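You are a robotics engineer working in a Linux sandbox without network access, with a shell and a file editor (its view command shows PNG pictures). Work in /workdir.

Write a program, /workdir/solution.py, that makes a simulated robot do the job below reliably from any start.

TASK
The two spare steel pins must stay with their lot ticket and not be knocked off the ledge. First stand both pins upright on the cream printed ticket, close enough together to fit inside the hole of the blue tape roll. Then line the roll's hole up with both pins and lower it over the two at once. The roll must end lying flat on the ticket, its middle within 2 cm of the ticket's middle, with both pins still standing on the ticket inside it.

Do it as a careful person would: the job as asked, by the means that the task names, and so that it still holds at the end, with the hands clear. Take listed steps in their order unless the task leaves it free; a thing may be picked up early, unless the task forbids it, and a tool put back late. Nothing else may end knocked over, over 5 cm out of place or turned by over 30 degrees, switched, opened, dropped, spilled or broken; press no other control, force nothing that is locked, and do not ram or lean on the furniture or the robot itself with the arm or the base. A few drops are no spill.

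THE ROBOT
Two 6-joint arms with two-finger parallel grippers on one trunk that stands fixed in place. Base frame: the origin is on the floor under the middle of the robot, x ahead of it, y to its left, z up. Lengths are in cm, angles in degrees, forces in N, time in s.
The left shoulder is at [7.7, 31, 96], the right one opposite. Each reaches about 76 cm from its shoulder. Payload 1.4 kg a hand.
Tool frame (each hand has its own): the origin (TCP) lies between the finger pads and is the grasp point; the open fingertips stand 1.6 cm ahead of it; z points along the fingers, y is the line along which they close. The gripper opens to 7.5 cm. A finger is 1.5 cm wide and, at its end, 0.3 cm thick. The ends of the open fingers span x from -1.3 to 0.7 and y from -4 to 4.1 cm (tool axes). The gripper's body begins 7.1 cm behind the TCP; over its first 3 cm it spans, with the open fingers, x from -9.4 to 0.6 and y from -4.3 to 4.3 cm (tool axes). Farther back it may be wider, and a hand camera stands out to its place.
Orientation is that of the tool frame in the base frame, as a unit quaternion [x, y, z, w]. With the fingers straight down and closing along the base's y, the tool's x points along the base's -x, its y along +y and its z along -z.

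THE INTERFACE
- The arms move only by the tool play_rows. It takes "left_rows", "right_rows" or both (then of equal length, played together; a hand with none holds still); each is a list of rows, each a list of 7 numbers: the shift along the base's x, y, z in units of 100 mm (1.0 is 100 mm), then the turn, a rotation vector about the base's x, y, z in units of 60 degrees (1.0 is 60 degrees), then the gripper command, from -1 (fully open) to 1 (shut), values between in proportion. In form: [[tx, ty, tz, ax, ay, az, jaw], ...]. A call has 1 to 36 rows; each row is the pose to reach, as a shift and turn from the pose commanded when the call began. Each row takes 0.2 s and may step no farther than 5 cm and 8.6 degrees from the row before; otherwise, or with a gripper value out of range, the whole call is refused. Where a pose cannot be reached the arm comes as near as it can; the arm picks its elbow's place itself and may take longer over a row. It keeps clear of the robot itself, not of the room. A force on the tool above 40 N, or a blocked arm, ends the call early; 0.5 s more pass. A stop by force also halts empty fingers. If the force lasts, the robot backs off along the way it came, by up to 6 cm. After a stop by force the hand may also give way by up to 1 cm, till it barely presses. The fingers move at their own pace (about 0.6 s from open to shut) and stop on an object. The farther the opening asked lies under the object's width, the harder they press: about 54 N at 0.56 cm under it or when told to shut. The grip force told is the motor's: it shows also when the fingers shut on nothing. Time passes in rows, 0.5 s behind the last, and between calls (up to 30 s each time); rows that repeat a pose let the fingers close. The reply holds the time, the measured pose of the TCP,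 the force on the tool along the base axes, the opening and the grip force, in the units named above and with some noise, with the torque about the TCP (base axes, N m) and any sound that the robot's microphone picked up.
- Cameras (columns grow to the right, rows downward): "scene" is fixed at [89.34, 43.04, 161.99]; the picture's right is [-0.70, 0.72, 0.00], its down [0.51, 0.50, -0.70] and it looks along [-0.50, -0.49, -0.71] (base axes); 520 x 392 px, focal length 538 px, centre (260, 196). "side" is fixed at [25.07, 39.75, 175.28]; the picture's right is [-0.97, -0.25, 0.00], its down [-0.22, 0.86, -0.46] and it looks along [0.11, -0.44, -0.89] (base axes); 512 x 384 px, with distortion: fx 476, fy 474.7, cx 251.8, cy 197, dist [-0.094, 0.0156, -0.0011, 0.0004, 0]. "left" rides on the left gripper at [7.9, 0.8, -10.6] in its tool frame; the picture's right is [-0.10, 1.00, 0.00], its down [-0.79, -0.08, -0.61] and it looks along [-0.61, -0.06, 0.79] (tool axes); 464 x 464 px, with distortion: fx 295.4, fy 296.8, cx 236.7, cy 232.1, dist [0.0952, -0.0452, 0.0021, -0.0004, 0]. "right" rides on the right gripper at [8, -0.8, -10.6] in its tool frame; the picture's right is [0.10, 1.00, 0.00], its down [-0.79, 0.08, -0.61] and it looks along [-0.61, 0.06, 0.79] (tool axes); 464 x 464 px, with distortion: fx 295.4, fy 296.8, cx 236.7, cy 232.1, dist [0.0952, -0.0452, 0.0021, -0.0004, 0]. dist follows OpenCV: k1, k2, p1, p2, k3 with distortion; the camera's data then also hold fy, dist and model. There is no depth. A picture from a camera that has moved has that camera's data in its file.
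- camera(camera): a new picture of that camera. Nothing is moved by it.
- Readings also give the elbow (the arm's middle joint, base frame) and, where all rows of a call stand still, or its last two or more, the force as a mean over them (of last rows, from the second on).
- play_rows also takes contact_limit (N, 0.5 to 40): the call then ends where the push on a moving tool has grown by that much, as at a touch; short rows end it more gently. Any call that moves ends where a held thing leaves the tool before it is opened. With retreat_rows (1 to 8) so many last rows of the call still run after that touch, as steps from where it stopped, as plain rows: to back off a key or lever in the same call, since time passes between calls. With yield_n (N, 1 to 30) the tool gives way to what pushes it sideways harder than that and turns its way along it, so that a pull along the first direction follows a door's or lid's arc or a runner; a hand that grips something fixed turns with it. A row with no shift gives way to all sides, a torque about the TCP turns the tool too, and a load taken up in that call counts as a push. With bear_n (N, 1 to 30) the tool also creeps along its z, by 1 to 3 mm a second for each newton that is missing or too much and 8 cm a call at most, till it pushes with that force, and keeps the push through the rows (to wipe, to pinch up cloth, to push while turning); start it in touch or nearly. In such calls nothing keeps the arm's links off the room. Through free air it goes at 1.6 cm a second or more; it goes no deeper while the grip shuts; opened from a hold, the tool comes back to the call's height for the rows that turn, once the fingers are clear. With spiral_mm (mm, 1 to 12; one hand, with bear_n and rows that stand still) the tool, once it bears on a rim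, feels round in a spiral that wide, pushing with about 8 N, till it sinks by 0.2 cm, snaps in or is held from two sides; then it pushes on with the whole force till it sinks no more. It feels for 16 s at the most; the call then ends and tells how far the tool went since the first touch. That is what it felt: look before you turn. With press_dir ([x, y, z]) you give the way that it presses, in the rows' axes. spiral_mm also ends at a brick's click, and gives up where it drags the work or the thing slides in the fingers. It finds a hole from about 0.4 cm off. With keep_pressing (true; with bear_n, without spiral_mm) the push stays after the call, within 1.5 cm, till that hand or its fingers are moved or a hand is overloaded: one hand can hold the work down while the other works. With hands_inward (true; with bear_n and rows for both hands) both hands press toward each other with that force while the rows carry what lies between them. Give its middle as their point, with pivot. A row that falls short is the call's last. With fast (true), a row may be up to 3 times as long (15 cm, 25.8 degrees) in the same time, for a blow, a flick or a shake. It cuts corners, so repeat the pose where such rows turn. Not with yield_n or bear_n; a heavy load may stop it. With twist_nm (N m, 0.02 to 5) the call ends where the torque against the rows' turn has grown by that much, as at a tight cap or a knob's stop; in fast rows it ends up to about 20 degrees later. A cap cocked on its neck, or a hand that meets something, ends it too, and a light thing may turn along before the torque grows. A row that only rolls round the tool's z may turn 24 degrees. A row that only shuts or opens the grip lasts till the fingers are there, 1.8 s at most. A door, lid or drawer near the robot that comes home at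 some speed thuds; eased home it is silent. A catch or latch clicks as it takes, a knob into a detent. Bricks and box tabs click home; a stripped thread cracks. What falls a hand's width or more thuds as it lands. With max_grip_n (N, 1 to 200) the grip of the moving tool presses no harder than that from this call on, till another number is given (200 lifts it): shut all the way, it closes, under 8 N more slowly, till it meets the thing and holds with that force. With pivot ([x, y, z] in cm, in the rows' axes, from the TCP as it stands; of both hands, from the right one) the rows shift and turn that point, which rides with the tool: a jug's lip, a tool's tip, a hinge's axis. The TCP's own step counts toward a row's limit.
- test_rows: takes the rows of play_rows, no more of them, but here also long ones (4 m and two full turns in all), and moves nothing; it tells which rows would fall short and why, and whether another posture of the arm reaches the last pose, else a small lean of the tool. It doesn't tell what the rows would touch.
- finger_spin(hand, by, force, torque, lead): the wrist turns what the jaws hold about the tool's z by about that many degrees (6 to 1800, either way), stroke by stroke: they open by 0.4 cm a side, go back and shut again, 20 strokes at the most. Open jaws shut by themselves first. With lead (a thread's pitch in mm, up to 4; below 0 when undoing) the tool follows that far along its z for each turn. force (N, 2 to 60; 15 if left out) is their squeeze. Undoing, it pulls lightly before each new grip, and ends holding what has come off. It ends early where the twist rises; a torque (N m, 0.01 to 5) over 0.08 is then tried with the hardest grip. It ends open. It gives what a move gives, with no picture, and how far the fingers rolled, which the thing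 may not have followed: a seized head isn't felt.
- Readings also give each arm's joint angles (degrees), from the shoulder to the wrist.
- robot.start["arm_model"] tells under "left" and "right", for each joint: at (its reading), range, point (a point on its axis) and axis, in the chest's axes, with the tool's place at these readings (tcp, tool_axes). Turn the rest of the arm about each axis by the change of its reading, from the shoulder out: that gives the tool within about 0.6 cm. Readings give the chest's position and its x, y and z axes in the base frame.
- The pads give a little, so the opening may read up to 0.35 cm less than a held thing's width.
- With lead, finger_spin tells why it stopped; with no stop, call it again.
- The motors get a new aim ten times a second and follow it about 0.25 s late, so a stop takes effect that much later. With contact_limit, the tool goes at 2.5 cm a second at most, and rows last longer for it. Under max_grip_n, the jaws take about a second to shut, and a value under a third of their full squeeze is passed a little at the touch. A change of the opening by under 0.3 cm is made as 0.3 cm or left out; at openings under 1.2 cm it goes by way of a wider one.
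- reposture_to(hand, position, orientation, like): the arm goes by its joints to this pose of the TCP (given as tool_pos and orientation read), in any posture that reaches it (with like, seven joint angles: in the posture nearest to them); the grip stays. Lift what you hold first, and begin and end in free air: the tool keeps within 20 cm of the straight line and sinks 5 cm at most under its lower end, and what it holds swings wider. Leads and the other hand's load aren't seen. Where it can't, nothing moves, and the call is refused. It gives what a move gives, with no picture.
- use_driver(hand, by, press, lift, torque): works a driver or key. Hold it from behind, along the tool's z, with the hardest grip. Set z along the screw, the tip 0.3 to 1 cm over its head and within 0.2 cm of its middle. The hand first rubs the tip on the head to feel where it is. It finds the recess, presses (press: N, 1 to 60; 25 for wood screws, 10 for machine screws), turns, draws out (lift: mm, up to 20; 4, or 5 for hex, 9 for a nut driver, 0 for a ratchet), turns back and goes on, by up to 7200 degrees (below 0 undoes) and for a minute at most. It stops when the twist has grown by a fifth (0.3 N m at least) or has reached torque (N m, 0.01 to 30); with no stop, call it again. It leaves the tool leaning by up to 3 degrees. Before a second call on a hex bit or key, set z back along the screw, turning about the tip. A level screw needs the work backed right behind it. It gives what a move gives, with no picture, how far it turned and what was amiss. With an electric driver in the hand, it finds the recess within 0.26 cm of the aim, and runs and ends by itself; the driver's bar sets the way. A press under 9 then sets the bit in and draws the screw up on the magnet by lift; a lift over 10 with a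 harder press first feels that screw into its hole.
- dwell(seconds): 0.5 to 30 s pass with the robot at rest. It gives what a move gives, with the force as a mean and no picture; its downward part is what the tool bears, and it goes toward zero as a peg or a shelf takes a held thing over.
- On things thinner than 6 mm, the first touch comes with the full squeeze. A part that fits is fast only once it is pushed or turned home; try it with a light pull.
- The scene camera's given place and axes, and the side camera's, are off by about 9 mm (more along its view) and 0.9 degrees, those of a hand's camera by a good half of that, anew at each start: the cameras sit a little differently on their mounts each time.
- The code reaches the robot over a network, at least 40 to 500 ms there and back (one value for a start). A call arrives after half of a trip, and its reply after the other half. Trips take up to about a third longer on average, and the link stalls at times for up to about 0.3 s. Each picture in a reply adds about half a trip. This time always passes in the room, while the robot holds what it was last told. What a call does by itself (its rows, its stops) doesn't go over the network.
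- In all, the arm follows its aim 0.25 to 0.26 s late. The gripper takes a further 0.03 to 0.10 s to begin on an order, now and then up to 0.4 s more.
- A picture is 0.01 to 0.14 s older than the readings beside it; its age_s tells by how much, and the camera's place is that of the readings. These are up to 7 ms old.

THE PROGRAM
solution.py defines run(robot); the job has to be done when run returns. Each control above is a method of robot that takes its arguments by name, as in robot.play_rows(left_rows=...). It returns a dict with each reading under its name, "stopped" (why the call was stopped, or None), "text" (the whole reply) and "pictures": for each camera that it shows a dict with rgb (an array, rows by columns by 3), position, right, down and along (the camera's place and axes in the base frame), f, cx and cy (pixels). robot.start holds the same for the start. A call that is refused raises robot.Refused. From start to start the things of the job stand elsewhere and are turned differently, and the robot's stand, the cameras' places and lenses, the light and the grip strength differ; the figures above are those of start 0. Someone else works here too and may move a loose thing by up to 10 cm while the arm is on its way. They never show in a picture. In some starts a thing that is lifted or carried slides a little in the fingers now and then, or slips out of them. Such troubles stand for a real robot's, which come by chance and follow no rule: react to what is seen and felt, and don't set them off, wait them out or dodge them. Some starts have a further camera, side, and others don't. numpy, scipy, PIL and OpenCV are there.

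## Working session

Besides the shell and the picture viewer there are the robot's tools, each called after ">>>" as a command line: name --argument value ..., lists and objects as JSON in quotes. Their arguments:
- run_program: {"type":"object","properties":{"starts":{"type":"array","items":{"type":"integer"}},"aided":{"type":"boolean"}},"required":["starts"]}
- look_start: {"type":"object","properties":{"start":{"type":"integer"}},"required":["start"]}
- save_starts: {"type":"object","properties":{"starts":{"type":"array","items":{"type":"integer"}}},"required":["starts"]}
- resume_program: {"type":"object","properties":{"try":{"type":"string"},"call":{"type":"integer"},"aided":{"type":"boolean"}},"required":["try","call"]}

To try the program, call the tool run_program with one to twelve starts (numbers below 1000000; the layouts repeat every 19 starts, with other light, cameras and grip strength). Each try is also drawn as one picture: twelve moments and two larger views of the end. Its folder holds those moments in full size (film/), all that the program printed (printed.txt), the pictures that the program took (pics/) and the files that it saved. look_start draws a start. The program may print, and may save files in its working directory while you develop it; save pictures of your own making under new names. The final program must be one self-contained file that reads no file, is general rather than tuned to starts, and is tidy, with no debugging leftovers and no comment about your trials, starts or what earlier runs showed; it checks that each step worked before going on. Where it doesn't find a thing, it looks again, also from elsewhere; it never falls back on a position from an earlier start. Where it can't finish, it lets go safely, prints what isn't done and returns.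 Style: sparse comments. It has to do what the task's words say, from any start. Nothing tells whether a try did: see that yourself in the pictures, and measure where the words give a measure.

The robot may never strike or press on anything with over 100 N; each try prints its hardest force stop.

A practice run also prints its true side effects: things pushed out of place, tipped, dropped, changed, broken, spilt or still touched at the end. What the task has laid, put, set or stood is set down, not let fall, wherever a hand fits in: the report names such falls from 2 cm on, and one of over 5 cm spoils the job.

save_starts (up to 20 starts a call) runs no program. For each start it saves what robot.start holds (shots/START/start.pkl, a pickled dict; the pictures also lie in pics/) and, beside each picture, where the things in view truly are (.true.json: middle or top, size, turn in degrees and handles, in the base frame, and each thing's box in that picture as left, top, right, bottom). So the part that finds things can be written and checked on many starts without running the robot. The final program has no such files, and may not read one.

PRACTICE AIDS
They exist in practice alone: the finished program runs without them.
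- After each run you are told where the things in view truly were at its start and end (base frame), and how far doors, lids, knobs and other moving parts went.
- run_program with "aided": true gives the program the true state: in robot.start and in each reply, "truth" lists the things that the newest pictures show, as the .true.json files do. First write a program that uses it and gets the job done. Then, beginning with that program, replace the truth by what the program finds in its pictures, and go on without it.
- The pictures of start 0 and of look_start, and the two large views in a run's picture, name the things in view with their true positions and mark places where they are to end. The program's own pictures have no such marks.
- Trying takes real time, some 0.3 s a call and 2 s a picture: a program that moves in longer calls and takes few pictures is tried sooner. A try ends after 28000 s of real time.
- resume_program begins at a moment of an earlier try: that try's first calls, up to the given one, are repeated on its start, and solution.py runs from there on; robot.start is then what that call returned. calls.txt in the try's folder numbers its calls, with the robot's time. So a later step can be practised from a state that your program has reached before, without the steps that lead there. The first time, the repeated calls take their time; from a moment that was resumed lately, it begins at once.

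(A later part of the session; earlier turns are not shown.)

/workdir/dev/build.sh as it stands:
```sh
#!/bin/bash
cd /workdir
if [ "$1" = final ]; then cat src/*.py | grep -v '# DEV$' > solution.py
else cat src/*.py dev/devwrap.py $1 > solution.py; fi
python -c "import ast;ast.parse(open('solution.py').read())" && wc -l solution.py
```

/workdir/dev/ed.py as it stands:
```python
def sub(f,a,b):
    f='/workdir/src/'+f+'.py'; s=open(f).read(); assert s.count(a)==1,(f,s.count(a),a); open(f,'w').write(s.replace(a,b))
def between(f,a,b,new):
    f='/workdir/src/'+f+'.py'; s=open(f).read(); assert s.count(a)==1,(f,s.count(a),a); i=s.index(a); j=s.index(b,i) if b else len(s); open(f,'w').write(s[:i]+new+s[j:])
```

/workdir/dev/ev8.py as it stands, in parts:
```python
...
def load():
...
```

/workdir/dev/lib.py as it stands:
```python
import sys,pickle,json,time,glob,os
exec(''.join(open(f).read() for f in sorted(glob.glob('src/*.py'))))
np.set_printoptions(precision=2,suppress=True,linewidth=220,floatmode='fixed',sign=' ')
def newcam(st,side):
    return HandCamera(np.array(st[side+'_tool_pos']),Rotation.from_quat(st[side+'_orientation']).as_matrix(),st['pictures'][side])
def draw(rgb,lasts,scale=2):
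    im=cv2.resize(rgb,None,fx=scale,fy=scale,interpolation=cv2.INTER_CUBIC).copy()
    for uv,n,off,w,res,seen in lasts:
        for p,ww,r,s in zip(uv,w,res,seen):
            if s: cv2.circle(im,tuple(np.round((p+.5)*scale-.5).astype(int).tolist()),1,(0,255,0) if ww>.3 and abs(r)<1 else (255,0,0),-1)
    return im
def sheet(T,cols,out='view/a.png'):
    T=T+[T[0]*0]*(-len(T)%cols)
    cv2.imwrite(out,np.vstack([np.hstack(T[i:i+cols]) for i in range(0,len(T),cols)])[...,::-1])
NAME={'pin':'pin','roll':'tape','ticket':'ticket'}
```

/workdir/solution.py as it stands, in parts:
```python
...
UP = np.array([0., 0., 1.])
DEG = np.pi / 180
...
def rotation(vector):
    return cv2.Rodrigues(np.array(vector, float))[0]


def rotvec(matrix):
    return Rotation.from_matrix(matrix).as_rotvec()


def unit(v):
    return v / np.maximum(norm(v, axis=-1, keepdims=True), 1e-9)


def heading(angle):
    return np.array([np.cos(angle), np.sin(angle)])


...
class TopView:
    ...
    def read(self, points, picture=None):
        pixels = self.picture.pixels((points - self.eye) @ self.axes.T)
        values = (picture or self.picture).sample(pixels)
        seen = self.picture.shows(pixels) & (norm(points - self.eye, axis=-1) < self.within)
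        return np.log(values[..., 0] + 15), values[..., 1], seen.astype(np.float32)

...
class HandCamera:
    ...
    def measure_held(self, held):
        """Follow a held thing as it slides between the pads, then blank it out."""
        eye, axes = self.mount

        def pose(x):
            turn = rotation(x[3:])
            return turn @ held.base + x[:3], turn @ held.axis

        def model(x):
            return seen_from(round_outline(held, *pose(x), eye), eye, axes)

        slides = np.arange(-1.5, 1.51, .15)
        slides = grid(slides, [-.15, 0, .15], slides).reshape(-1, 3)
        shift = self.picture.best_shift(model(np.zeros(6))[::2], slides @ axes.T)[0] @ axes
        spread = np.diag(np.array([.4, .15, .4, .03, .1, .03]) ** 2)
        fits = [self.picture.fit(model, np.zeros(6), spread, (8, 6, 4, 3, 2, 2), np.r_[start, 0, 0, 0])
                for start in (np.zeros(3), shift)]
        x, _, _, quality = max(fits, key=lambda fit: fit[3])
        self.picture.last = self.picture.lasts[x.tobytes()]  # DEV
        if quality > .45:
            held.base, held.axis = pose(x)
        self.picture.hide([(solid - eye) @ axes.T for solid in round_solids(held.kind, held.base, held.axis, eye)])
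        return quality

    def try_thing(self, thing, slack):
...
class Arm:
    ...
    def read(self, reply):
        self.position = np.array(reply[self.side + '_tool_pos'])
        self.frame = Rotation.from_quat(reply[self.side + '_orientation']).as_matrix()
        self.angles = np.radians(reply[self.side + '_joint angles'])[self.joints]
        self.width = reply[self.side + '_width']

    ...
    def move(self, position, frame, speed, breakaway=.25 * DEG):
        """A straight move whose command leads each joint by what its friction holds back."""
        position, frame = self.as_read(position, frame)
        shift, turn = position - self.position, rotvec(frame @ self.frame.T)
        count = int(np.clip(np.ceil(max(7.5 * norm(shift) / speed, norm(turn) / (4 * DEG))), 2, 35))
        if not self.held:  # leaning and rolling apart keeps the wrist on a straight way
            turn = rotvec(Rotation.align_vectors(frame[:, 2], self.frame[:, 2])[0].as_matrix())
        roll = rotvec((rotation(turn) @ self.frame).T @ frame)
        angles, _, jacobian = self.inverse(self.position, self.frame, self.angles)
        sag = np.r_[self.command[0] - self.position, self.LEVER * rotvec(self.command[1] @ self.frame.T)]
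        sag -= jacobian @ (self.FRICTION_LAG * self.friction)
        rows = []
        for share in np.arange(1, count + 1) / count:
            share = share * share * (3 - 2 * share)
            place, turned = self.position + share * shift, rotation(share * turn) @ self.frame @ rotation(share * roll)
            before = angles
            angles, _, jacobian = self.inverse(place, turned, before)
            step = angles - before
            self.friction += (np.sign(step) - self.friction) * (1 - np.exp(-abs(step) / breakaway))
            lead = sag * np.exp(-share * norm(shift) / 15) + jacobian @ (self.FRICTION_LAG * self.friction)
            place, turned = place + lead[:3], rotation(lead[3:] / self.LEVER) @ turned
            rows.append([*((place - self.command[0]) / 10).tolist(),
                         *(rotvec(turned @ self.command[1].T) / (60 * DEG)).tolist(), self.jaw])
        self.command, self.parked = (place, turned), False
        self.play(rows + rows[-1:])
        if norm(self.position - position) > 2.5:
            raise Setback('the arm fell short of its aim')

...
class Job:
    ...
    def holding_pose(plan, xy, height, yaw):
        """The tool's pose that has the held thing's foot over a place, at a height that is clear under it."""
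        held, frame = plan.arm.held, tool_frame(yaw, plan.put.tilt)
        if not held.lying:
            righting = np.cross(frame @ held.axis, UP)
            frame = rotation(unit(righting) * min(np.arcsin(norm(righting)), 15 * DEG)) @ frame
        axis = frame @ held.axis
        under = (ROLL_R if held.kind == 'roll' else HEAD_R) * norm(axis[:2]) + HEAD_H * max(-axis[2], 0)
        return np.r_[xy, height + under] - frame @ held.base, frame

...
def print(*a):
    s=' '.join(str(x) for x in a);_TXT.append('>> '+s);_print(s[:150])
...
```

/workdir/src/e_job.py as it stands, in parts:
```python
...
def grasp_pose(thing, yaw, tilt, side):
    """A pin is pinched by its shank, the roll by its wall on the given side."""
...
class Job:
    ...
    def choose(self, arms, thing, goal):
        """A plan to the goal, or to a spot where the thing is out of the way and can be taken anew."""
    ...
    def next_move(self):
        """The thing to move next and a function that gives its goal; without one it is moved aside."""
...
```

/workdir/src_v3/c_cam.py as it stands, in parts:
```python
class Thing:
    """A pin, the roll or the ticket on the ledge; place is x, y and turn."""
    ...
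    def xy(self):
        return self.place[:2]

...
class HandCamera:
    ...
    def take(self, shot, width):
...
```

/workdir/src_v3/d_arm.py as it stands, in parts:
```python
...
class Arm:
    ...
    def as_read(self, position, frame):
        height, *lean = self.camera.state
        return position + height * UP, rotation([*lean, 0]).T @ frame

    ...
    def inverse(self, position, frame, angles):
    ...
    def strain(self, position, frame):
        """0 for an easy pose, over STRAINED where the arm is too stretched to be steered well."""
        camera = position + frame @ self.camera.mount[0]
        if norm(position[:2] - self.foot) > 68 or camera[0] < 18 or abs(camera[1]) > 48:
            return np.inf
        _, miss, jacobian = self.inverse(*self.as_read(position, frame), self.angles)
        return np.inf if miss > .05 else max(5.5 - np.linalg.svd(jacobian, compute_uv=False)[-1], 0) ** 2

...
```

```bash
cd /workdir && python - <<'E'
exec(open('dev/ed.py').read())
sub('c_cam',"        return quality\n","        return quality  # DEV\n")
sub('d_arm',"""            turn = rotvec(Rotation.align_vectors(frame[:, 2], self.frame[:, 2])[0].as_matrix())
""","""            turn = swing_between(self.frame[:, 2], frame[:, 2])
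""")
sub('a_head',"""def heading(angle):""","""def swing_between(a, b):
    \"\"\"The shortest rotation vector that turns the direction a into b.\"\"\"
    normal = np.cross(a, b)
    return unit(normal) * np.arctan2(norm(normal), a @ b)


def heading(angle):""")
sub('e_job',"""            righting = np.cross(frame @ held.axis, UP)
            frame = rotation(unit(righting) * min(np.arcsin(norm(righting)), 15 * DEG)) @ frame
""","""            righting = swing_between(frame @ held.axis, UP)
            frame = rotation(unit(righting) * min(norm(righting), 15 * DEG)) @ frame
""")
E
dev/build.sh final; python -m pyflakes solution.py 2>&1 | head; python -m pycodestyle --max-line-length=120 solution.py 2>&1 | head; awk 'length>120{print FILENAME": "FNR": "length}' solution.py; grep -n "#" solution.py | cut -c1-170
python - <<'E'
import ast,re,collections
s=open('/workdir/solution.py').read();t=ast.parse(s)
names=collections.Counter(re.findall(r'[A-Za-z_]\w*',s))
for n in ast.walk(t):
    if isinstance(n,(ast.FunctionDef,ast.ClassDef)) and names[n.name]<2: print('unused',n.name)
    if isinstance(n,ast.Name) and isinstance(n.ctx,ast.Store) and names[n.id]<2: print('unused',n.id)
    if isinstance(n,ast.Attribute) and isinstance(n.ctx,ast.Store) and names[n.attr]<2: print('unused',n.attr)
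    if isinstance(n,ast.FunctionDef):
        st={x.id for x in ast.walk(n) if isinstance(x,ast.Name) and isinstance(x.ctx,ast.Store)}|{a.arg for a in n.args.args}
        ld={x.id for x in ast.walk(n) if isinstance(x,ast.Name) and isinstance(x.ctx,ast.Load)}
        if st-ld-{'_','self'}: print(n.name,st-ld-{'_','self'})
E
```

```text
1367 solution.py
python3.13: No module named pyflakes
python3.13: No module named pycodestyle
22:WORK_HEIGHT = 75.5  # first guess only: each camera measures the ledge's height
24:# What lies to the right of an outline, compared with its left: (brightness, warmth).
62:# An outline is an array of rows: point (3), tangent (3), contrast (2).
201:        clipped = .002 * np.maximum(light - 205, 0)  # overexposed cream loses its hue
453:# Share of an outline that must be in view: where the thing is expected, and elsewhere.
631:    LEVER = 20  # cm that count as much as one radian
709:        if not self.held:  # leaning and rolling apart keeps the wrist on a straight way
763:SPACING = 3.0  # between the two pins' axes
764:LOW, HIGH = 1.5, 5.7  # a carried thing's height over the ledge, and when it passes over the pins
765:ABOVE = 7.1  # the tool's height at which the fingertips clear a standing pin
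770:# Rows of views along the ledge: distance from its near edge, the hand's swing, and places in y.
824:    # What is known
992:    # Planning
1120:    # Handling
unused run
```

>>> run_program --starts '[74,75,76,77,78,79,80,81,82,83,84,85]'

```text
start 74: the program ran to its end; ended at 209 s after 114 calls; force stops 0; side effects: none; picture: runs/019_start74/film.png
truly, at the start (base frame, cm): spare jack pin middle [44.6, 16.4, 77.7], turned 4.0 degrees; lot ticket middle [60.3, 13.4, 75.5], turned 74.0 degrees; spare jack pin middle [39.9, 2.7, 77.7], turned -130.0 degrees; masking tape middle [53.9, -7.2, 76.7], turned 175.0 degrees
truly, at the end (base frame, cm): spare jack pin middle [61.7, 13.0, 77.8], turned 8.0 degrees; lot ticket middle [60.3, 13.4, 75.5], turned 74.0 degrees; spare jack pin middle [59.1, 13.9, 77.8], turned -107.0 degrees; masking tape middle [60.4, 13.4, 76.8], turned -178.0 degrees
Setback: the roll is sliding out of the fingers
Done.

start 75: the program ran to its end; ended at 216 s after 113 calls; force stops 0; side effects: none; picture: runs/019_start75/film.png
truly, at the start (base frame, cm): spare jack pin middle [34.7, 13.8, 77.7], turned -178.0 degrees; lot ticket middle [48.6, 17.6, 75.5], turned 38.0 degrees; spare jack pin middle [34.3, 1.1, 77.7], turned -146.0 degrees; masking tape middle [46.3, -14.8, 76.7], turned 174.0 degrees
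truly, at the end (base frame, cm): spare jack pin middle [50.1, 16.9, 77.8], turned -164.0 degrees; lot ticket middle [48.6, 17.6, 75.5], turned 38.0 degrees; spare jack pin middle [47.3, 18.1, 77.8], turned -117.0 degrees; masking tape middle [48.9, 17.4, 76.8], turned -171.0 degrees
Done.

start 76: the program ran to its end; ended at 222 s after 113 calls; force stops 0; side effects: none; picture: runs/019_start76/film.png
truly, at the start (base frame, cm): spare jack pin middle [43.1, 14.2, 77.7], turned 0.0 degrees; lot ticket middle [48.2, 2.7, 75.5], turned 26.0 degrees; spare jack pin middle [45.5, -11.9, 77.7], turned 63.0 degrees; masking tape middle [60.9, -18.9, 76.7], turned 70.0 degrees
truly, at the end (base frame, cm): spare jack pin middle [49.4, 3.4, 77.8], turned -7.0 degrees; lot ticket middle [48.2, 2.7, 75.5], turned 26.0 degrees; spare jack pin middle [46.9, 2.1, 77.8], turned 78.0 degrees; masking tape middle [48.0, 2.7, 76.8], turned 95.0 degrees
Done.

start 77: the program ran to its end; ended at 293 s after 147 calls; force stops 0; side effects: none; picture: runs/019_start77/film.png
truly, at the start (base frame, cm): spare jack pin middle [41.1, 31.1, 77.7], turned 89.0 degrees; lot ticket middle [52.9, 25.7, 75.5], turned -165.0 degrees; spare jack pin middle [49.1, -3.9, 77.7], turned -19.0 degrees; masking tape middle [57.3, -19.9, 76.7], turned -48.0 degrees
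truly, at the end (base frame, cm): spare jack pin middle [54.5, 25.5, 77.8], turned 82.0 degrees; lot ticket middle [52.9, 25.7, 75.5], turned -165.0 degrees; spare jack pin middle [51.6, 26.0, 77.8], turned 13.0 degrees; masking tape middle [53.0, 25.9, 76.8], turned 2.0 degrees
Setback: the roll is not where it was
Done.

start 78: the program ran to its end; ended at 254 s after 113 calls; force stops 0; side effects: none; picture: runs/019_start78/film.png
truly, at the start (base frame, cm): spare jack pin middle [50.8, 10.9, 77.7], turned -91.0 degrees; lot ticket middle [58.1, -4.1, 75.5], turned 53.0 degrees; spare jack pin middle [46.5, -19.3, 77.7], turned -131.0 degrees; masking tape middle [40.2, -29.5, 76.7], turned 93.0 degrees
truly, at the end (base frame, cm): spare jack pin middle [59.2, -3.1, 77.8], turned -106.0 degrees; lot ticket middle [58.1, -4.1, 75.5], turned 53.0 degrees; spare jack pin middle [57.7, -5.1, 77.8], turned -122.0 degrees; masking tape middle [58.5, -4.0, 76.8], turned 133.0 degrees
Done.

start 79: the program ran to its end; ended at 240 s after 126 calls; force stops 0; side effects: none; picture: runs/019_start79/film.png
truly, at the start (base frame, cm): spare jack pin middle [37.1, 11.9, 77.7], turned 93.0 degrees; lot ticket middle [53.9, 1.7, 75.5], turned -34.0 degrees; spare jack pin middle [37.5, -17.8, 77.7], turned -180.0 degrees; masking tape middle [57.1, -24.6, 76.7], turned 123.0 degrees
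truly, at the end (base frame, cm): spare jack pin middle [54.8, 2.8, 77.8], turned 93.0 degrees; lot ticket middle [53.9, 1.7, 75.5], turned -34.0 degrees; spare jack pin middle [53.1, 0.5, 77.8], turned -168.0 degrees; masking tape middle [54.1, 1.6, 76.8], turned 164.0 degrees
Done.

start 80: the program crashed; ended at 212 s after 92 calls; force stops 0; side effects: none; picture: runs/019_start80/film.png
truly, at the start (base frame, cm): spare jack pin middle [41.5, 5.3, 77.7], turned -169.0 degrees; lot ticket middle [53.5, 10.9, 75.5], turned 20.0 degrees; spare jack pin middle [38.0, -16.6, 77.7], turned 112.0 degrees; masking tape middle [56.2, -10.3, 76.7], turned -80.0 degrees
truly, at the end (base frame, cm): spare jack pin middle [54.3, 12.1, 77.8], turned -155.0 degrees; lot ticket middle [53.5, 10.9, 75.5], turned 20.0 degrees; spare jack pin middle [52.8, 9.5, 77.8], turned 144.0 degrees; masking tape middle [53.1, 10.7, 76.8], turned -50.0 degrees
Setback: the roll could not be lined up
Setback: a pose was out of reach
Setback: a pose was out of reach
Setback: a pose was out of reach
Setback: a pose was out of reach
Traceback (most recent call last):
  File "solution.py", line 1367, in run
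    Job(robot).work()
    ~~~~~~~~~~~~~~~^^
  File "solution.py", line 1363, in work
    print('Not done: ' + '; '.join(self.undone()) if self.undone() else 'Done.')
                                                     ~~~~~~~~~~~^^
  File "solution.py", line 984, in undone
    ticket, roll = self.one('ticket'), self.one('roll')
                                       ~~~~~~~~^^^^^^^^
  File "solution.py", line 831, in one
    raise Setback(f'lost sight of the {kind}')
<run_path>.Setback: lost sight of the roll

start 81: the program ran to its end; ended at 332 s after 145 calls; force stops 0; side effects: none; picture: runs/019_start81/film.png
truly, at the start (base frame, cm): spare jack pin middle [37.8, 11.7, 77.7], turned -114.0 degrees; lot ticket middle [57.5, 9.8, 75.5], turned 71.0 degrees; spare jack pin middle [38.9, -13.9, 77.7], turned -110.0 degrees; masking tape middle [51.2, -27.0, 76.7], turned -147.0 degrees
truly, at the end (base frame, cm): spare jack pin middle [58.5, 10.8, 77.8], turned -103.0 degrees; lot ticket middle [57.5, 9.8, 75.5], turned 71.0 degrees; spare jack pin middle [56.6, 8.5, 77.8], turned -92.0 degrees; masking tape middle [57.4, 9.8, 76.8], turned -75.0 degrees
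Done.

start 82: the program ran to its end; ended at 210 s after 118 calls; force stops 0; side effects: none; picture: runs/019_start82/film.png
truly, at the start (base frame, cm): spare jack pin middle [48.9, 27.4, 77.7], turned 23.0 degrees; lot ticket middle [52.5, 13.5, 75.5], turned -141.0 degrees; spare jack pin middle [40.4, -8.9, 77.7], turned 89.0 degrees; masking tape middle [51.2, -13.3, 76.7], turned -119.0 degrees
truly, at the end (base frame, cm): spare jack pin middle [54.0, 13.0, 77.8], turned 7.0 degrees; lot ticket middle [52.5, 13.5, 75.5], turned -141.0 degrees; spare jack pin middle [51.2, 13.8, 77.8], turned 120.0 degrees; masking tape middle [52.4, 13.5, 76.8], turned -117.0 degrees
Done.

start 83: the program ran to its end; ended at 234 s after 122 calls; force stops 0; side effects: none; picture: runs/019_start83/film.png
truly, at the start (base frame, cm): spare jack pin middle [42.1, 0.3, 77.7], turned -62.0 degrees; lot ticket middle [53.3, 2.4, 75.5], turned -35.0 degrees; spare jack pin middle [42.5, -17.0, 77.7], turned -138.0 degrees; masking tape middle [38.8, -35.8, 76.7], turned 19.0 degrees
truly, at the end (base frame, cm): spare jack pin middle [54.6, 3.1, 77.8], turned -51.0 degrees; lot ticket middle [53.3, 2.4, 75.5], turned -35.0 degrees; spare jack pin middle [51.8, 1.5, 77.8], turned -123.0 degrees; masking tape middle [53.0, 2.3, 76.8], turned 78.0 degrees
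Done.

start 84: the program ran to its end; ended at 243 s after 122 calls; force stops 0; side effects: none; picture: runs/019_start84/film.png
truly, at the start (base frame, cm): spare jack pin middle [38.4, 8.4, 77.7], turned -40.0 degrees; lot ticket middle [50.0, 13.0, 75.5], turned -82.0 degrees; spare jack pin middle [48.8, -10.3, 77.7], turned -113.0 degrees; masking tape middle [39.7, -21.7, 76.7], turned 153.0 degrees
truly, at the end (base frame, cm): spare jack pin middle [53.0, 13.1, 77.8], turned -27.0 degrees; lot ticket middle [51.5, 13.7, 75.5], turned -76.0 degrees; spare jack pin middle [50.1, 14.4, 77.8], turned -87.0 degrees; masking tape middle [51.7, 13.8, 76.8], turned -176.0 degrees
Setback: the pin is sliding out of the fingers
Done.

start 85: the program ran to its end; ended at 274 s after 131 calls; force stops 0; side effects: none; picture: runs/019_start85/film.png
truly, at the start (base frame, cm): spare jack pin middle [34.1, 10.9, 77.7], turned -49.0 degrees; lot ticket middle [51.0, 16.2, 75.5], turned 80.0 degrees; spare jack pin middle [38.0, 0.6, 77.7], turned -114.0 degrees; masking tape middle [46.1, -21.8, 76.7], turned -1.0 degrees
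truly, at the end (base frame, cm): spare jack pin middle [52.4, 15.9, 77.8], turned -32.0 degrees; lot ticket middle [51.0, 16.2, 75.5], turned 80.0 degrees; spare jack pin middle [49.3, 16.8, 77.8], turned -90.0 degrees; masking tape middle [50.7, 16.4, 76.8], turned 34.0 degrees
Done.
```

View /workdir/runs/019_start80/film.png

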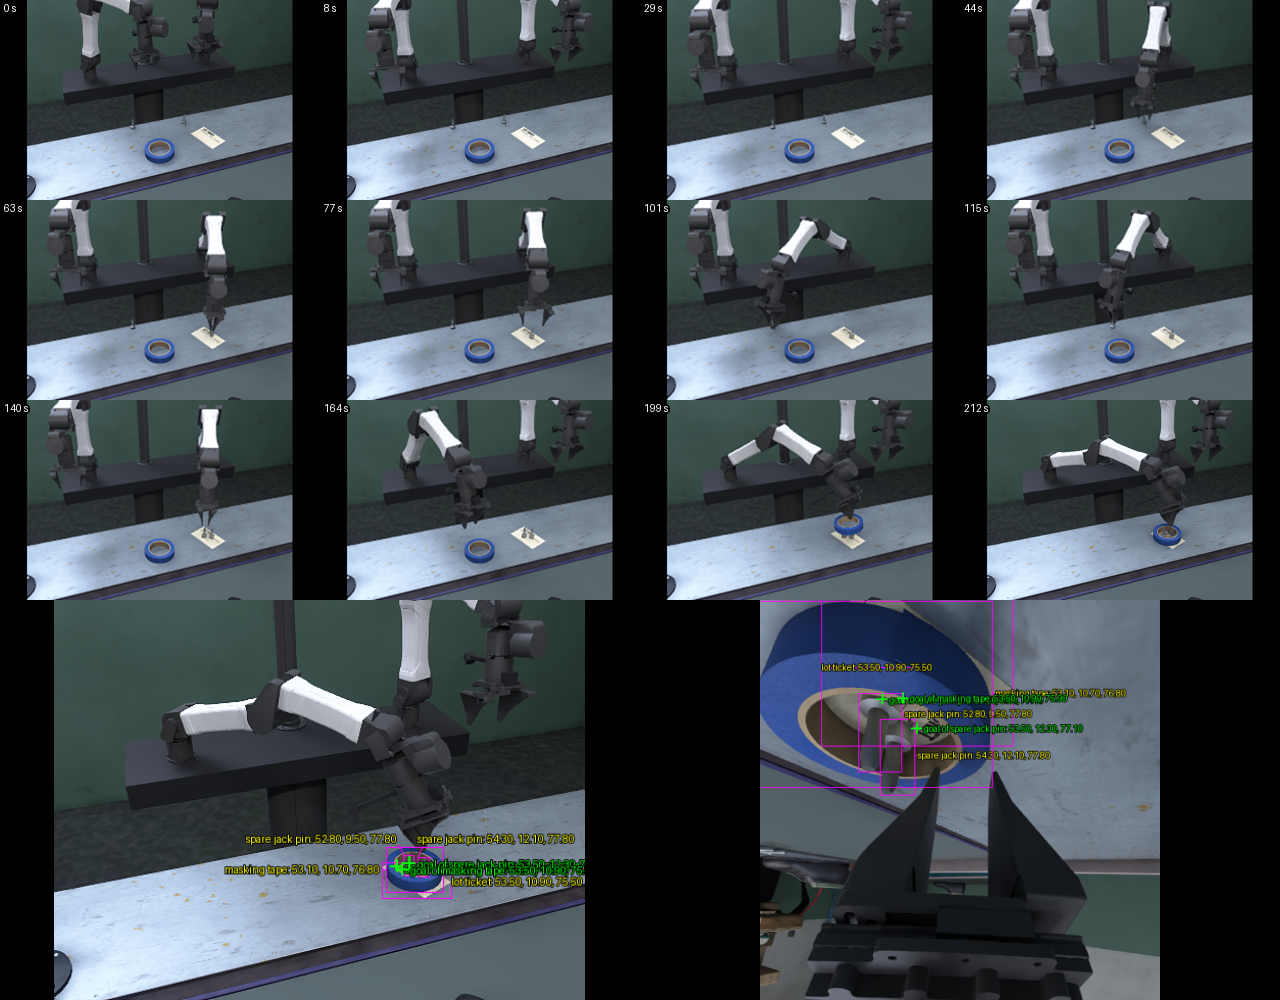

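```bash
cd /workdir && dev/build.sh; tail -22 runs/019_start80/calls.txt | cut -c1-260
```

```text
1429 solution.py
71 166.7 s camera
72 171.0 s play_rows
73 171.3 s camera
74 173.6 s play_rows
75 176.1 s play_rows
76 178.1 s play_rows
77 178.5 s camera
78 182.2 s play_rows
79 182.5 s camera
80 185.3 s play_rows
81 185.6 s camera
82 189.9 s play_rows
83 191.4 s play_rows
84 191.8 s camera
85 198.6 s play_rows
86 200.1 s play_rows
87 200.5 s camera
88 205.8 s play_rows
89 207.1 s play_rows
90 208.7 s play_rows
91 210.2 s play_rows
92 212.0 s play_rows
```

>>> run_program --starts '[80]'

```text
start 80: the program ran to its end; ended at 331 s after 146 calls; force stops 0; side effects: none; picture: runs/020_start80/film.png
truly, at the start (base frame, cm): spare jack pin middle [41.5, 5.3, 77.7], turned -169.0 degrees; lot ticket middle [53.5, 10.9, 75.5], turned 20.0 degrees; spare jack pin middle [38.0, -16.6, 77.7], turned 112.0 degrees; masking tape middle [56.2, -10.3, 76.7], turned -80.0 degrees
truly, at the end (base frame, cm): spare jack pin middle [54.3, 12.2, 77.8], turned -155.0 degrees; lot ticket middle [53.5, 10.9, 75.5], turned 20.0 degrees; spare jack pin middle [53.0, 9.5, 77.8], turned 144.0 degrees; masking tape middle [53.5, 10.9, 76.8], turned -36.0 degrees
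pin [41.21  4.44] by left tilt 22 side 0 take -36/4.4 put -21/4.4 spot 
pin [ 37.21 -17.96] by left tilt 28 side 0 take -57/4.4 put -24/2.0 spot 
roll [ 56.42 -10.75] by right tilt 39 side 1 take 21/4.6 put 55/3.6 spot 
Setback: the roll is sliding out of the fingers
roll [57.70 -3.00] by right tilt 39 side 1 take 28/4.6 put 55/3.6 spot 
Done.
cpu 69
```

```bash
cd /workdir && cat > solution.py <<'E'
def run(robot):
    t=robot.start['text']
    print('\n'.join(l[:400] for l in t.split('\n') if not l.startswith('left') and 'chest' not in l)[:1500])
E
grep -v '^     call' runs/020_start80/trace.txt | tail -22 | cut -c1-150
```

```text
#27 r revisit/look_at  tcp[51.16 -6.12 10.29] st[74.94  0.03 -4.32] t[53.91  9.83]q0.94/0.91 p[54.55 11.02]q0.90/0.48 p[53.36  8.42]q0.79/1.00 r[57.70
>> roll [57.70 -3.00] by right tilt 39 side 1 take 28/4.6 put 55/3.6 spot 
#28 r step/pick        tcp[54.98  0.78  7.63] st[74.63  0.49 -4.16] t[53.91 10.18]q0.90/0.79 p[54.54 11.40]q0.93/0.51 p[53.36  8.76]q0.87/1.00 r[57.80
#29 r step/pick        tcp[54.60  0.93  2.14] st[74.57  0.38 -4.15] t[53.88 10.20]q0.84/0.61 p[54.48 11.39]q0.97/0.48 p[53.34  8.80]q0.78/1.00 r[57.81
#30 r step/pick        tcp[54.50  0.91  3.36] st[74.62  0.16 -4.07] held[57.04 -3.00  1.48] lean0.7 q0.95 t[54.07 10.14]q0.91/0.82 p[54.70 11.37]q0.78
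#31 r lower_over_pins/carry tcp[54.43  2.53  3.50] st[74.75  0.31 -4.41] held[58.46  0.20  1.59] lean0.3 q0.97 t[53.96 10.11]q0.93/0.65 p[53.49  8.66]
#32 r lower_over_pins/hover tcp[54.38  2.69  7.54] st[74.91  0.24 -4.33] held[58.41  0.38  5.61] lean0.2 q0.97 t[53.90 10.14]q0.96/0.78 p[54.62 11.34]
#33 r lower_over_pins/hover tcp[49.95 12.13  7.52] st[74.84  0.66 -4.05] held[53.95  9.81  5.53] lean0.8 q0.98 t[54.04 10.13]q1.00/0.46 p[53.54  8.73]
#34 r lower_over_pins/hover tcp[49.98 12.22  4.50] st[74.87  0.64 -4.11] held[54.03  9.91  2.57] lean0.4 q0.97 t[54.11 10.12]q1.00/0.40
#35 r lower_over_pins/hover tcp[50.08 12.25  2.75] st[74.79  0.79 -3.98] held[54.12  9.95  0.79] lean0.3 q0.91 t[54.14 10.08]q0.80/0.33
#36 r check_ticket/look_at tcp[45.00  7.78 10.16] st[74.78  1.22 -3.62] t[54.18 10.06]q0.91/0.28 r[54.13  9.94]q0.96/1.00
#37 r check_ticket/look_at tcp[50.97  1.72 11.23] st[74.81  0.43 -4.30] t[53.96 10.07]q0.97/0.33 r[53.94 10.04]q0.97/1.00
#38 r check_ticket/look_at tcp[48.48  5.44 11.06] st[74.82  0.85 -4.02] p[53.40  8.69]q0.85/0.48 r[53.90 10.07]q0.97/1.00
#40 l look_for/look_at tcp[51.08 12.65 13.28] st[75.60  2.09  1.83] t[53.49 10.31]q0.90/0.32 p[52.98  8.94]q0.89/0.83 r[53.51 10.30]q0.95/1.00
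#41 l look_for/look_at tcp[38.30 29.96 15.32] st[75.17  1.31  2.18] r[53.90 10.68]q0.94/0.66
#42 l look_for/look_at tcp[38.61 11.06 14.67] st[75.31  2.08  1.63] p[52.88  8.60]q0.87/0.62 r[53.39  9.99]q0.94/0.78
#43 r look_for/look_at tcp[ 38.37 -11.23  15.11] st[74.65 -0.23 -4.20] r[54.12 10.34]q1.00/0.53
#44 r look_for/look_at tcp[ 38.01 -29.86  14.93] st[74.65 -0.23 -4.20]
#45 r look_for/look_at tcp[ 50.41 -20.85  14.92] st[74.65 -0.23 -4.20]
#46 r look_for/look_at tcp[49.79 -3.67 14.72] st[74.90  0.20 -4.13] t[53.75 10.30]q0.79/0.27 p[53.24  8.84]q0.72/0.49 r[53.73 10.21]q0.97/0.96
#47 l look_for/look_at tcp[50.73 20.72 14.83] st[75.46  2.03  2.15] t[53.55 10.53]q0.80/0.35 p[53.04  9.17]q0.87/0.72 r[53.57 10.52]q0.98/0.99 p[54.34
>> Done.
```

>>> resume_program --try "019_start80" --call 88

```text
start 80: the program ran to its end; ended at 206 s after 0 calls; force stops 0; side effects: tape is still touched; picture: runs/021_start80/film.png
truly, at the start (base frame, cm): spare jack pin middle [41.5, 5.3, 77.7], turned -169.0 degrees; lot ticket middle [53.5, 10.9, 75.5], turned 20.0 degrees; spare jack pin middle [38.0, -16.6, 77.7], turned 112.0 degrees; masking tape middle [56.2, -10.3, 76.7], turned -80.0 degrees
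truly, at the end (base frame, cm): spare jack pin middle [54.3, 12.1, 77.8], turned -155.0 degrees; lot ticket middle [53.5, 10.9, 75.5], turned 20.0 degrees; spare jack pin middle [52.8, 9.6, 77.8], turned 144.0 degrees; masking tape middle [53.5, 11.0, 78.4], turned -50.0 degrees
time_s: 205.8
right_tool_pos: [49.45, 12.16, 78.04]
right_orientation: [-0.442, 0.861, 0.142, 0.206]
right_force: [-3.3, -4.0, -0.2]
right_wrist_torque: [0.1, 0.01, -0.04]
right_width: 1.56
right_gripper_force: 29.9
right_joint angles: [42.3, 81.0, 0.0, 20.3, 51.2, 80.7, -9.7]
right_elbow: [26.79, -11.1, 100.19]
right hand out of reach, approached as far as the arm can: row 14 (row 14: the arm is stretched; short by 0.4 cm and 1.0 degrees)
right joints allow a turn about the tool's z of: [40.0, -110.0]
```

>>> resume_program --try "019_start80" --call 92

```text
start 80: the program ran to its end; ended at 213 s after 0 calls; force stops 0; side effects: none; picture: runs/022_start80/film.png
truly, at the start (base frame, cm): spare jack pin middle [41.5, 5.3, 77.7], turned -169.0 degrees; lot ticket middle [53.5, 10.9, 75.5], turned 20.0 degrees; spare jack pin middle [38.0, -16.6, 77.7], turned 112.0 degrees; masking tape middle [56.2, -10.3, 76.7], turned -80.0 degrees
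truly, at the end (base frame, cm): spare jack pin middle [54.3, 12.1, 77.8], turned -155.0 degrees; lot ticket middle [53.5, 10.9, 75.5], turned 20.0 degrees; spare jack pin middle [52.8, 9.5, 77.8], turned 144.0 degrees; masking tape middle [53.0, 10.5, 76.8], turned -51.0 degrees
time_s: 212.5
right_tool_pos: [50.12, 12.69, 81.42]
right_orientation: [-0.444, 0.854, 0.141, 0.232]
right_force: [-2.1, -3.1, 2.1]
right_wrist_torque: [0.07, -0.09, 0.01]
right_width: 2.97
right_gripper_force: 0.0
right_joint angles: [42.5, 79.5, 0.0, 16.4, 53.6, 81.6, -10.1]
right_elbow: [26.59, -11.1, 100.79]
right hand out of reach, approached as far as the arm can: row 4 (row 4: the arm is stretched; short by 0.9 cm and 0.0 degrees)
right joints allow a turn about the tool's z of: [130.0, -110.0]
```

```bash
cd /workdir && dev/build.sh && cat dev/plan1.py; ls shots | wc -l; ls shots | tr '\n' ' '
```

```text
1429 solution.py
exec(open('dev/lib.py').read())
class R: pass
for i in range(19):
    r=R();r.start=pickle.load(open(f'shots/{i}/start.pkl','rb'));J=Job(r)
    for a in J.arms:a.parked=True
    T=json.load(open(f'shots/{i}/pics/000_scene.true.json'))['things']
    J.things=[Thing([k for k in NAME if NAME[k] in t['name']][0],[*t['centre'][:2],0]) for t in T]
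    J.ledge=J.hints.__func__ and (np.array([1.,0]),min(t.xy[0] for t in J.things)-2,min(t.xy[0] for t in J.things)+28)
    s='%2d'%i;t0=time.time()
    for _ in range(7):
        th,goal=J.next_move();p,spot=J.choose(J.arms,th,goal)
        s+=' | %s %s t%d s%d c%.1f%s'%(th.kind[0],p.arm.side[0],round(p.take.tilt/DEG),p.side,p.cost,'' if spot is None else ' >%d,%d'%tuple(spot))
        th.xy[:]=goal() if spot is None else spot
        if th.kind=='roll' and spot is None:break
    print(s,'%.0fs'%(time.time()-t0))
20
0 1 10 11 12 13 14 15 16 17 18 19 2 3 4 5 6 7 8 9 
```

```bash
cd /workdir && cat > dev/plan3.py <<'E'
exec(open('dev/lib.py').read())
import sys
class R: pass
def elbow(a,th,st,side):
    p,F=grasp_pose(th,st.yaw,st.tilt,side)
    return a.inverse(*a.as_read(p,F),a.angles)[0][2]/DEG, a.strain(p,F)
for i in range(int(sys.argv[1]),19,2):
    r=R();r.start=pickle.load(open(f'shots/{i}/start.pkl','rb'));J=Job(r)
    for a in J.arms:a.parked=True
    T=json.load(open(f'shots/{i}/pics/000_scene.true.json'))['things']
    J.things=[Thing([k for k in NAME if NAME[k] in t['name']][0],[*t['centre'][:2],0]) for t in T]
    J.ledge=(np.array([1.,0]),min(t.xy[0] for t in J.things)-2,min(t.xy[0] for t in J.things)+28)
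    s='%2d'%i;t0=time.time()
    for _ in range(7):
        th,goal=J.next_move();p,spot=J.choose(J.arms,th,goal)
        e1=elbow(p.arm,th,p.take,p.side)
        th.xy[:]=goal() if spot is None else spot
        e2=elbow(p.arm,th,p.put,p.side)
        s+=' | %s%s t%d c%.1f e%.0f/%.0f s%.1f/%.1f%s'%(th.kind[0],p.arm.side[0],round(p.take.tilt/DEG),p.cost,e1[0],e2[0],e1[1],e2[1],'' if spot is None else '>')
        if th.kind=='roll' and spot is None:break
    print(s)
E
(python dev/plan3.py 0 > /tmp/p0 & python dev/plan3.py 1 > /tmp/p1; wait; cat /tmp/p0 /tmp/p1 | sort -n)
```

```text
 0 | pl t22 c5.1 e113/77 s0.0/0.0 | pr t22 c5.2 e103/73 s0.0/0.0 | rr t28 c5.5 e66/78 s0.1/0.0
 1 | pl t22 c4.9 e127/86 s0.0/0.0 | pl t28 c5.9 e72/105 s0.0/0.0 | rr t22 c4.3 e71/68 s0.0/0.0> | rl t22 c4.9 e68/91 s0.0/0.0
 2 | pr t39 c9.6 e67/72 s0.0/0.0 | pr t28 c6.5 e116/63 s0.0/0.3 | rr t33 c7.2 e141/66 s0.0/0.0
 3 | pl t28 c6.1 e132/67 s0.0/0.0 | pr t28 c6.1 e137/66 s0.0/0.1 | rr t28 c6.2 e86/64 s0.0/0.2
 4 | pl t22 c5.2 e104/74 s0.0/0.0 | pl t28 c7.7 e63/88 s0.2/0.0 | rr t39 c10.0 e94/61 s0.0/0.2
 5 | pl t28 c6.6 e130/62 s0.0/0.3 | pl t28 c5.9 e72/76 s0.0/0.0 | rr t22 c3.8 e97/90 s0.0/0.0> | rl t28 c5.4 e87/69 s0.0/0.0
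 6 | pl t22 c5.1 e105/77 s0.0/0.0 | pl t22 c5.2 e72/89 s0.0/0.0 | rr t22 c3.9 e87/84 s0.0/0.0> | rl t28 c5.2 e74/93 s0.0/0.0
 7 | pl t28 c5.9 e102/71 s0.0/0.0 | pr t28 c6.1 e125/67 s0.0/0.0 | rr t28 c6.5 e138/65 s0.0/0.1
 8 | pl t22 c4.9 e116/86 s0.0/0.0 | pl t33 c7.6 e63/112 s0.2/0.0 | rr t22 c4.2 e128/88 s0.0/0.0> | rl t22 c5.0 e66/91 s0.1/0.0
 9 | pl t22 c4.9 e130/86 s0.0/0.0 | pl t22 c4.6 e103/97 s0.0/0.0 | rr t22 c3.7 e111/95 s0.0/0.0> | rl t22 c4.4 e89/91 s0.0/0.0
10 | pl t28 c6.6 e84/62 s0.0/0.3 | pr t33 c7.2 e131/70 s0.0/0.0 | rr t33 c7.0 e69/67 s0.0/0.0
11 | pl t22 c4.9 e118/83 s0.0/0.0 | pl t28 c6.0 e69/103 s0.0/0.0 | rl t33 c9.0 e55/105 s1.3/0.0
12 | pl t22 c5.2 e119/71 s0.0/0.0 | pl t33 c8.0 e61/101 s0.4/0.0 | rr t22 c4.2 e71/79 s0.0/0.0> | rl t22 c4.7 e79/77 s0.0/0.0
13 | pl t33 c7.2 e70/96 s0.0/0.0 | pr t28 c5.9 e120/74 s0.0/0.0 | rr t28 c5.6 e105/66 s0.0/0.0
14 | pl t22 c5.3 e69/112 s0.0/0.0 | pr t22 c5.6 e114/64 s0.0/0.2 | rr t28 c5.5 e121/70 s0.0/0.0
15 | pl t22 c4.9 e129/85 s0.0/0.0 | pr t22 c5.0 e119/80 s0.0/0.0 | rr t22 c4.8 e80/74 s0.0/0.0
16 | pl t22 c5.0 e98/80 s0.0/0.0 | pl t22 c4.7 e100/91 s0.0/0.0 | rr t22 c4.2 e71/74 s0.0/0.0> | rl t22 c4.7 e74/86 s0.0/0.0
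17 | pl t33 c7.4 e125/66 s0.0/0.0 | pl t28 c6.0 e111/70 s0.0/0.0 | rl t33 c8.0 e59/73 s0.7/0.0
18 | pl t22 c4.6 e132/96 s0.0/0.0 | pl t22 c4.3 e112/105 s0.0/0.0 | rl t33 c7.6 e61/115 s0.4/0.0
```

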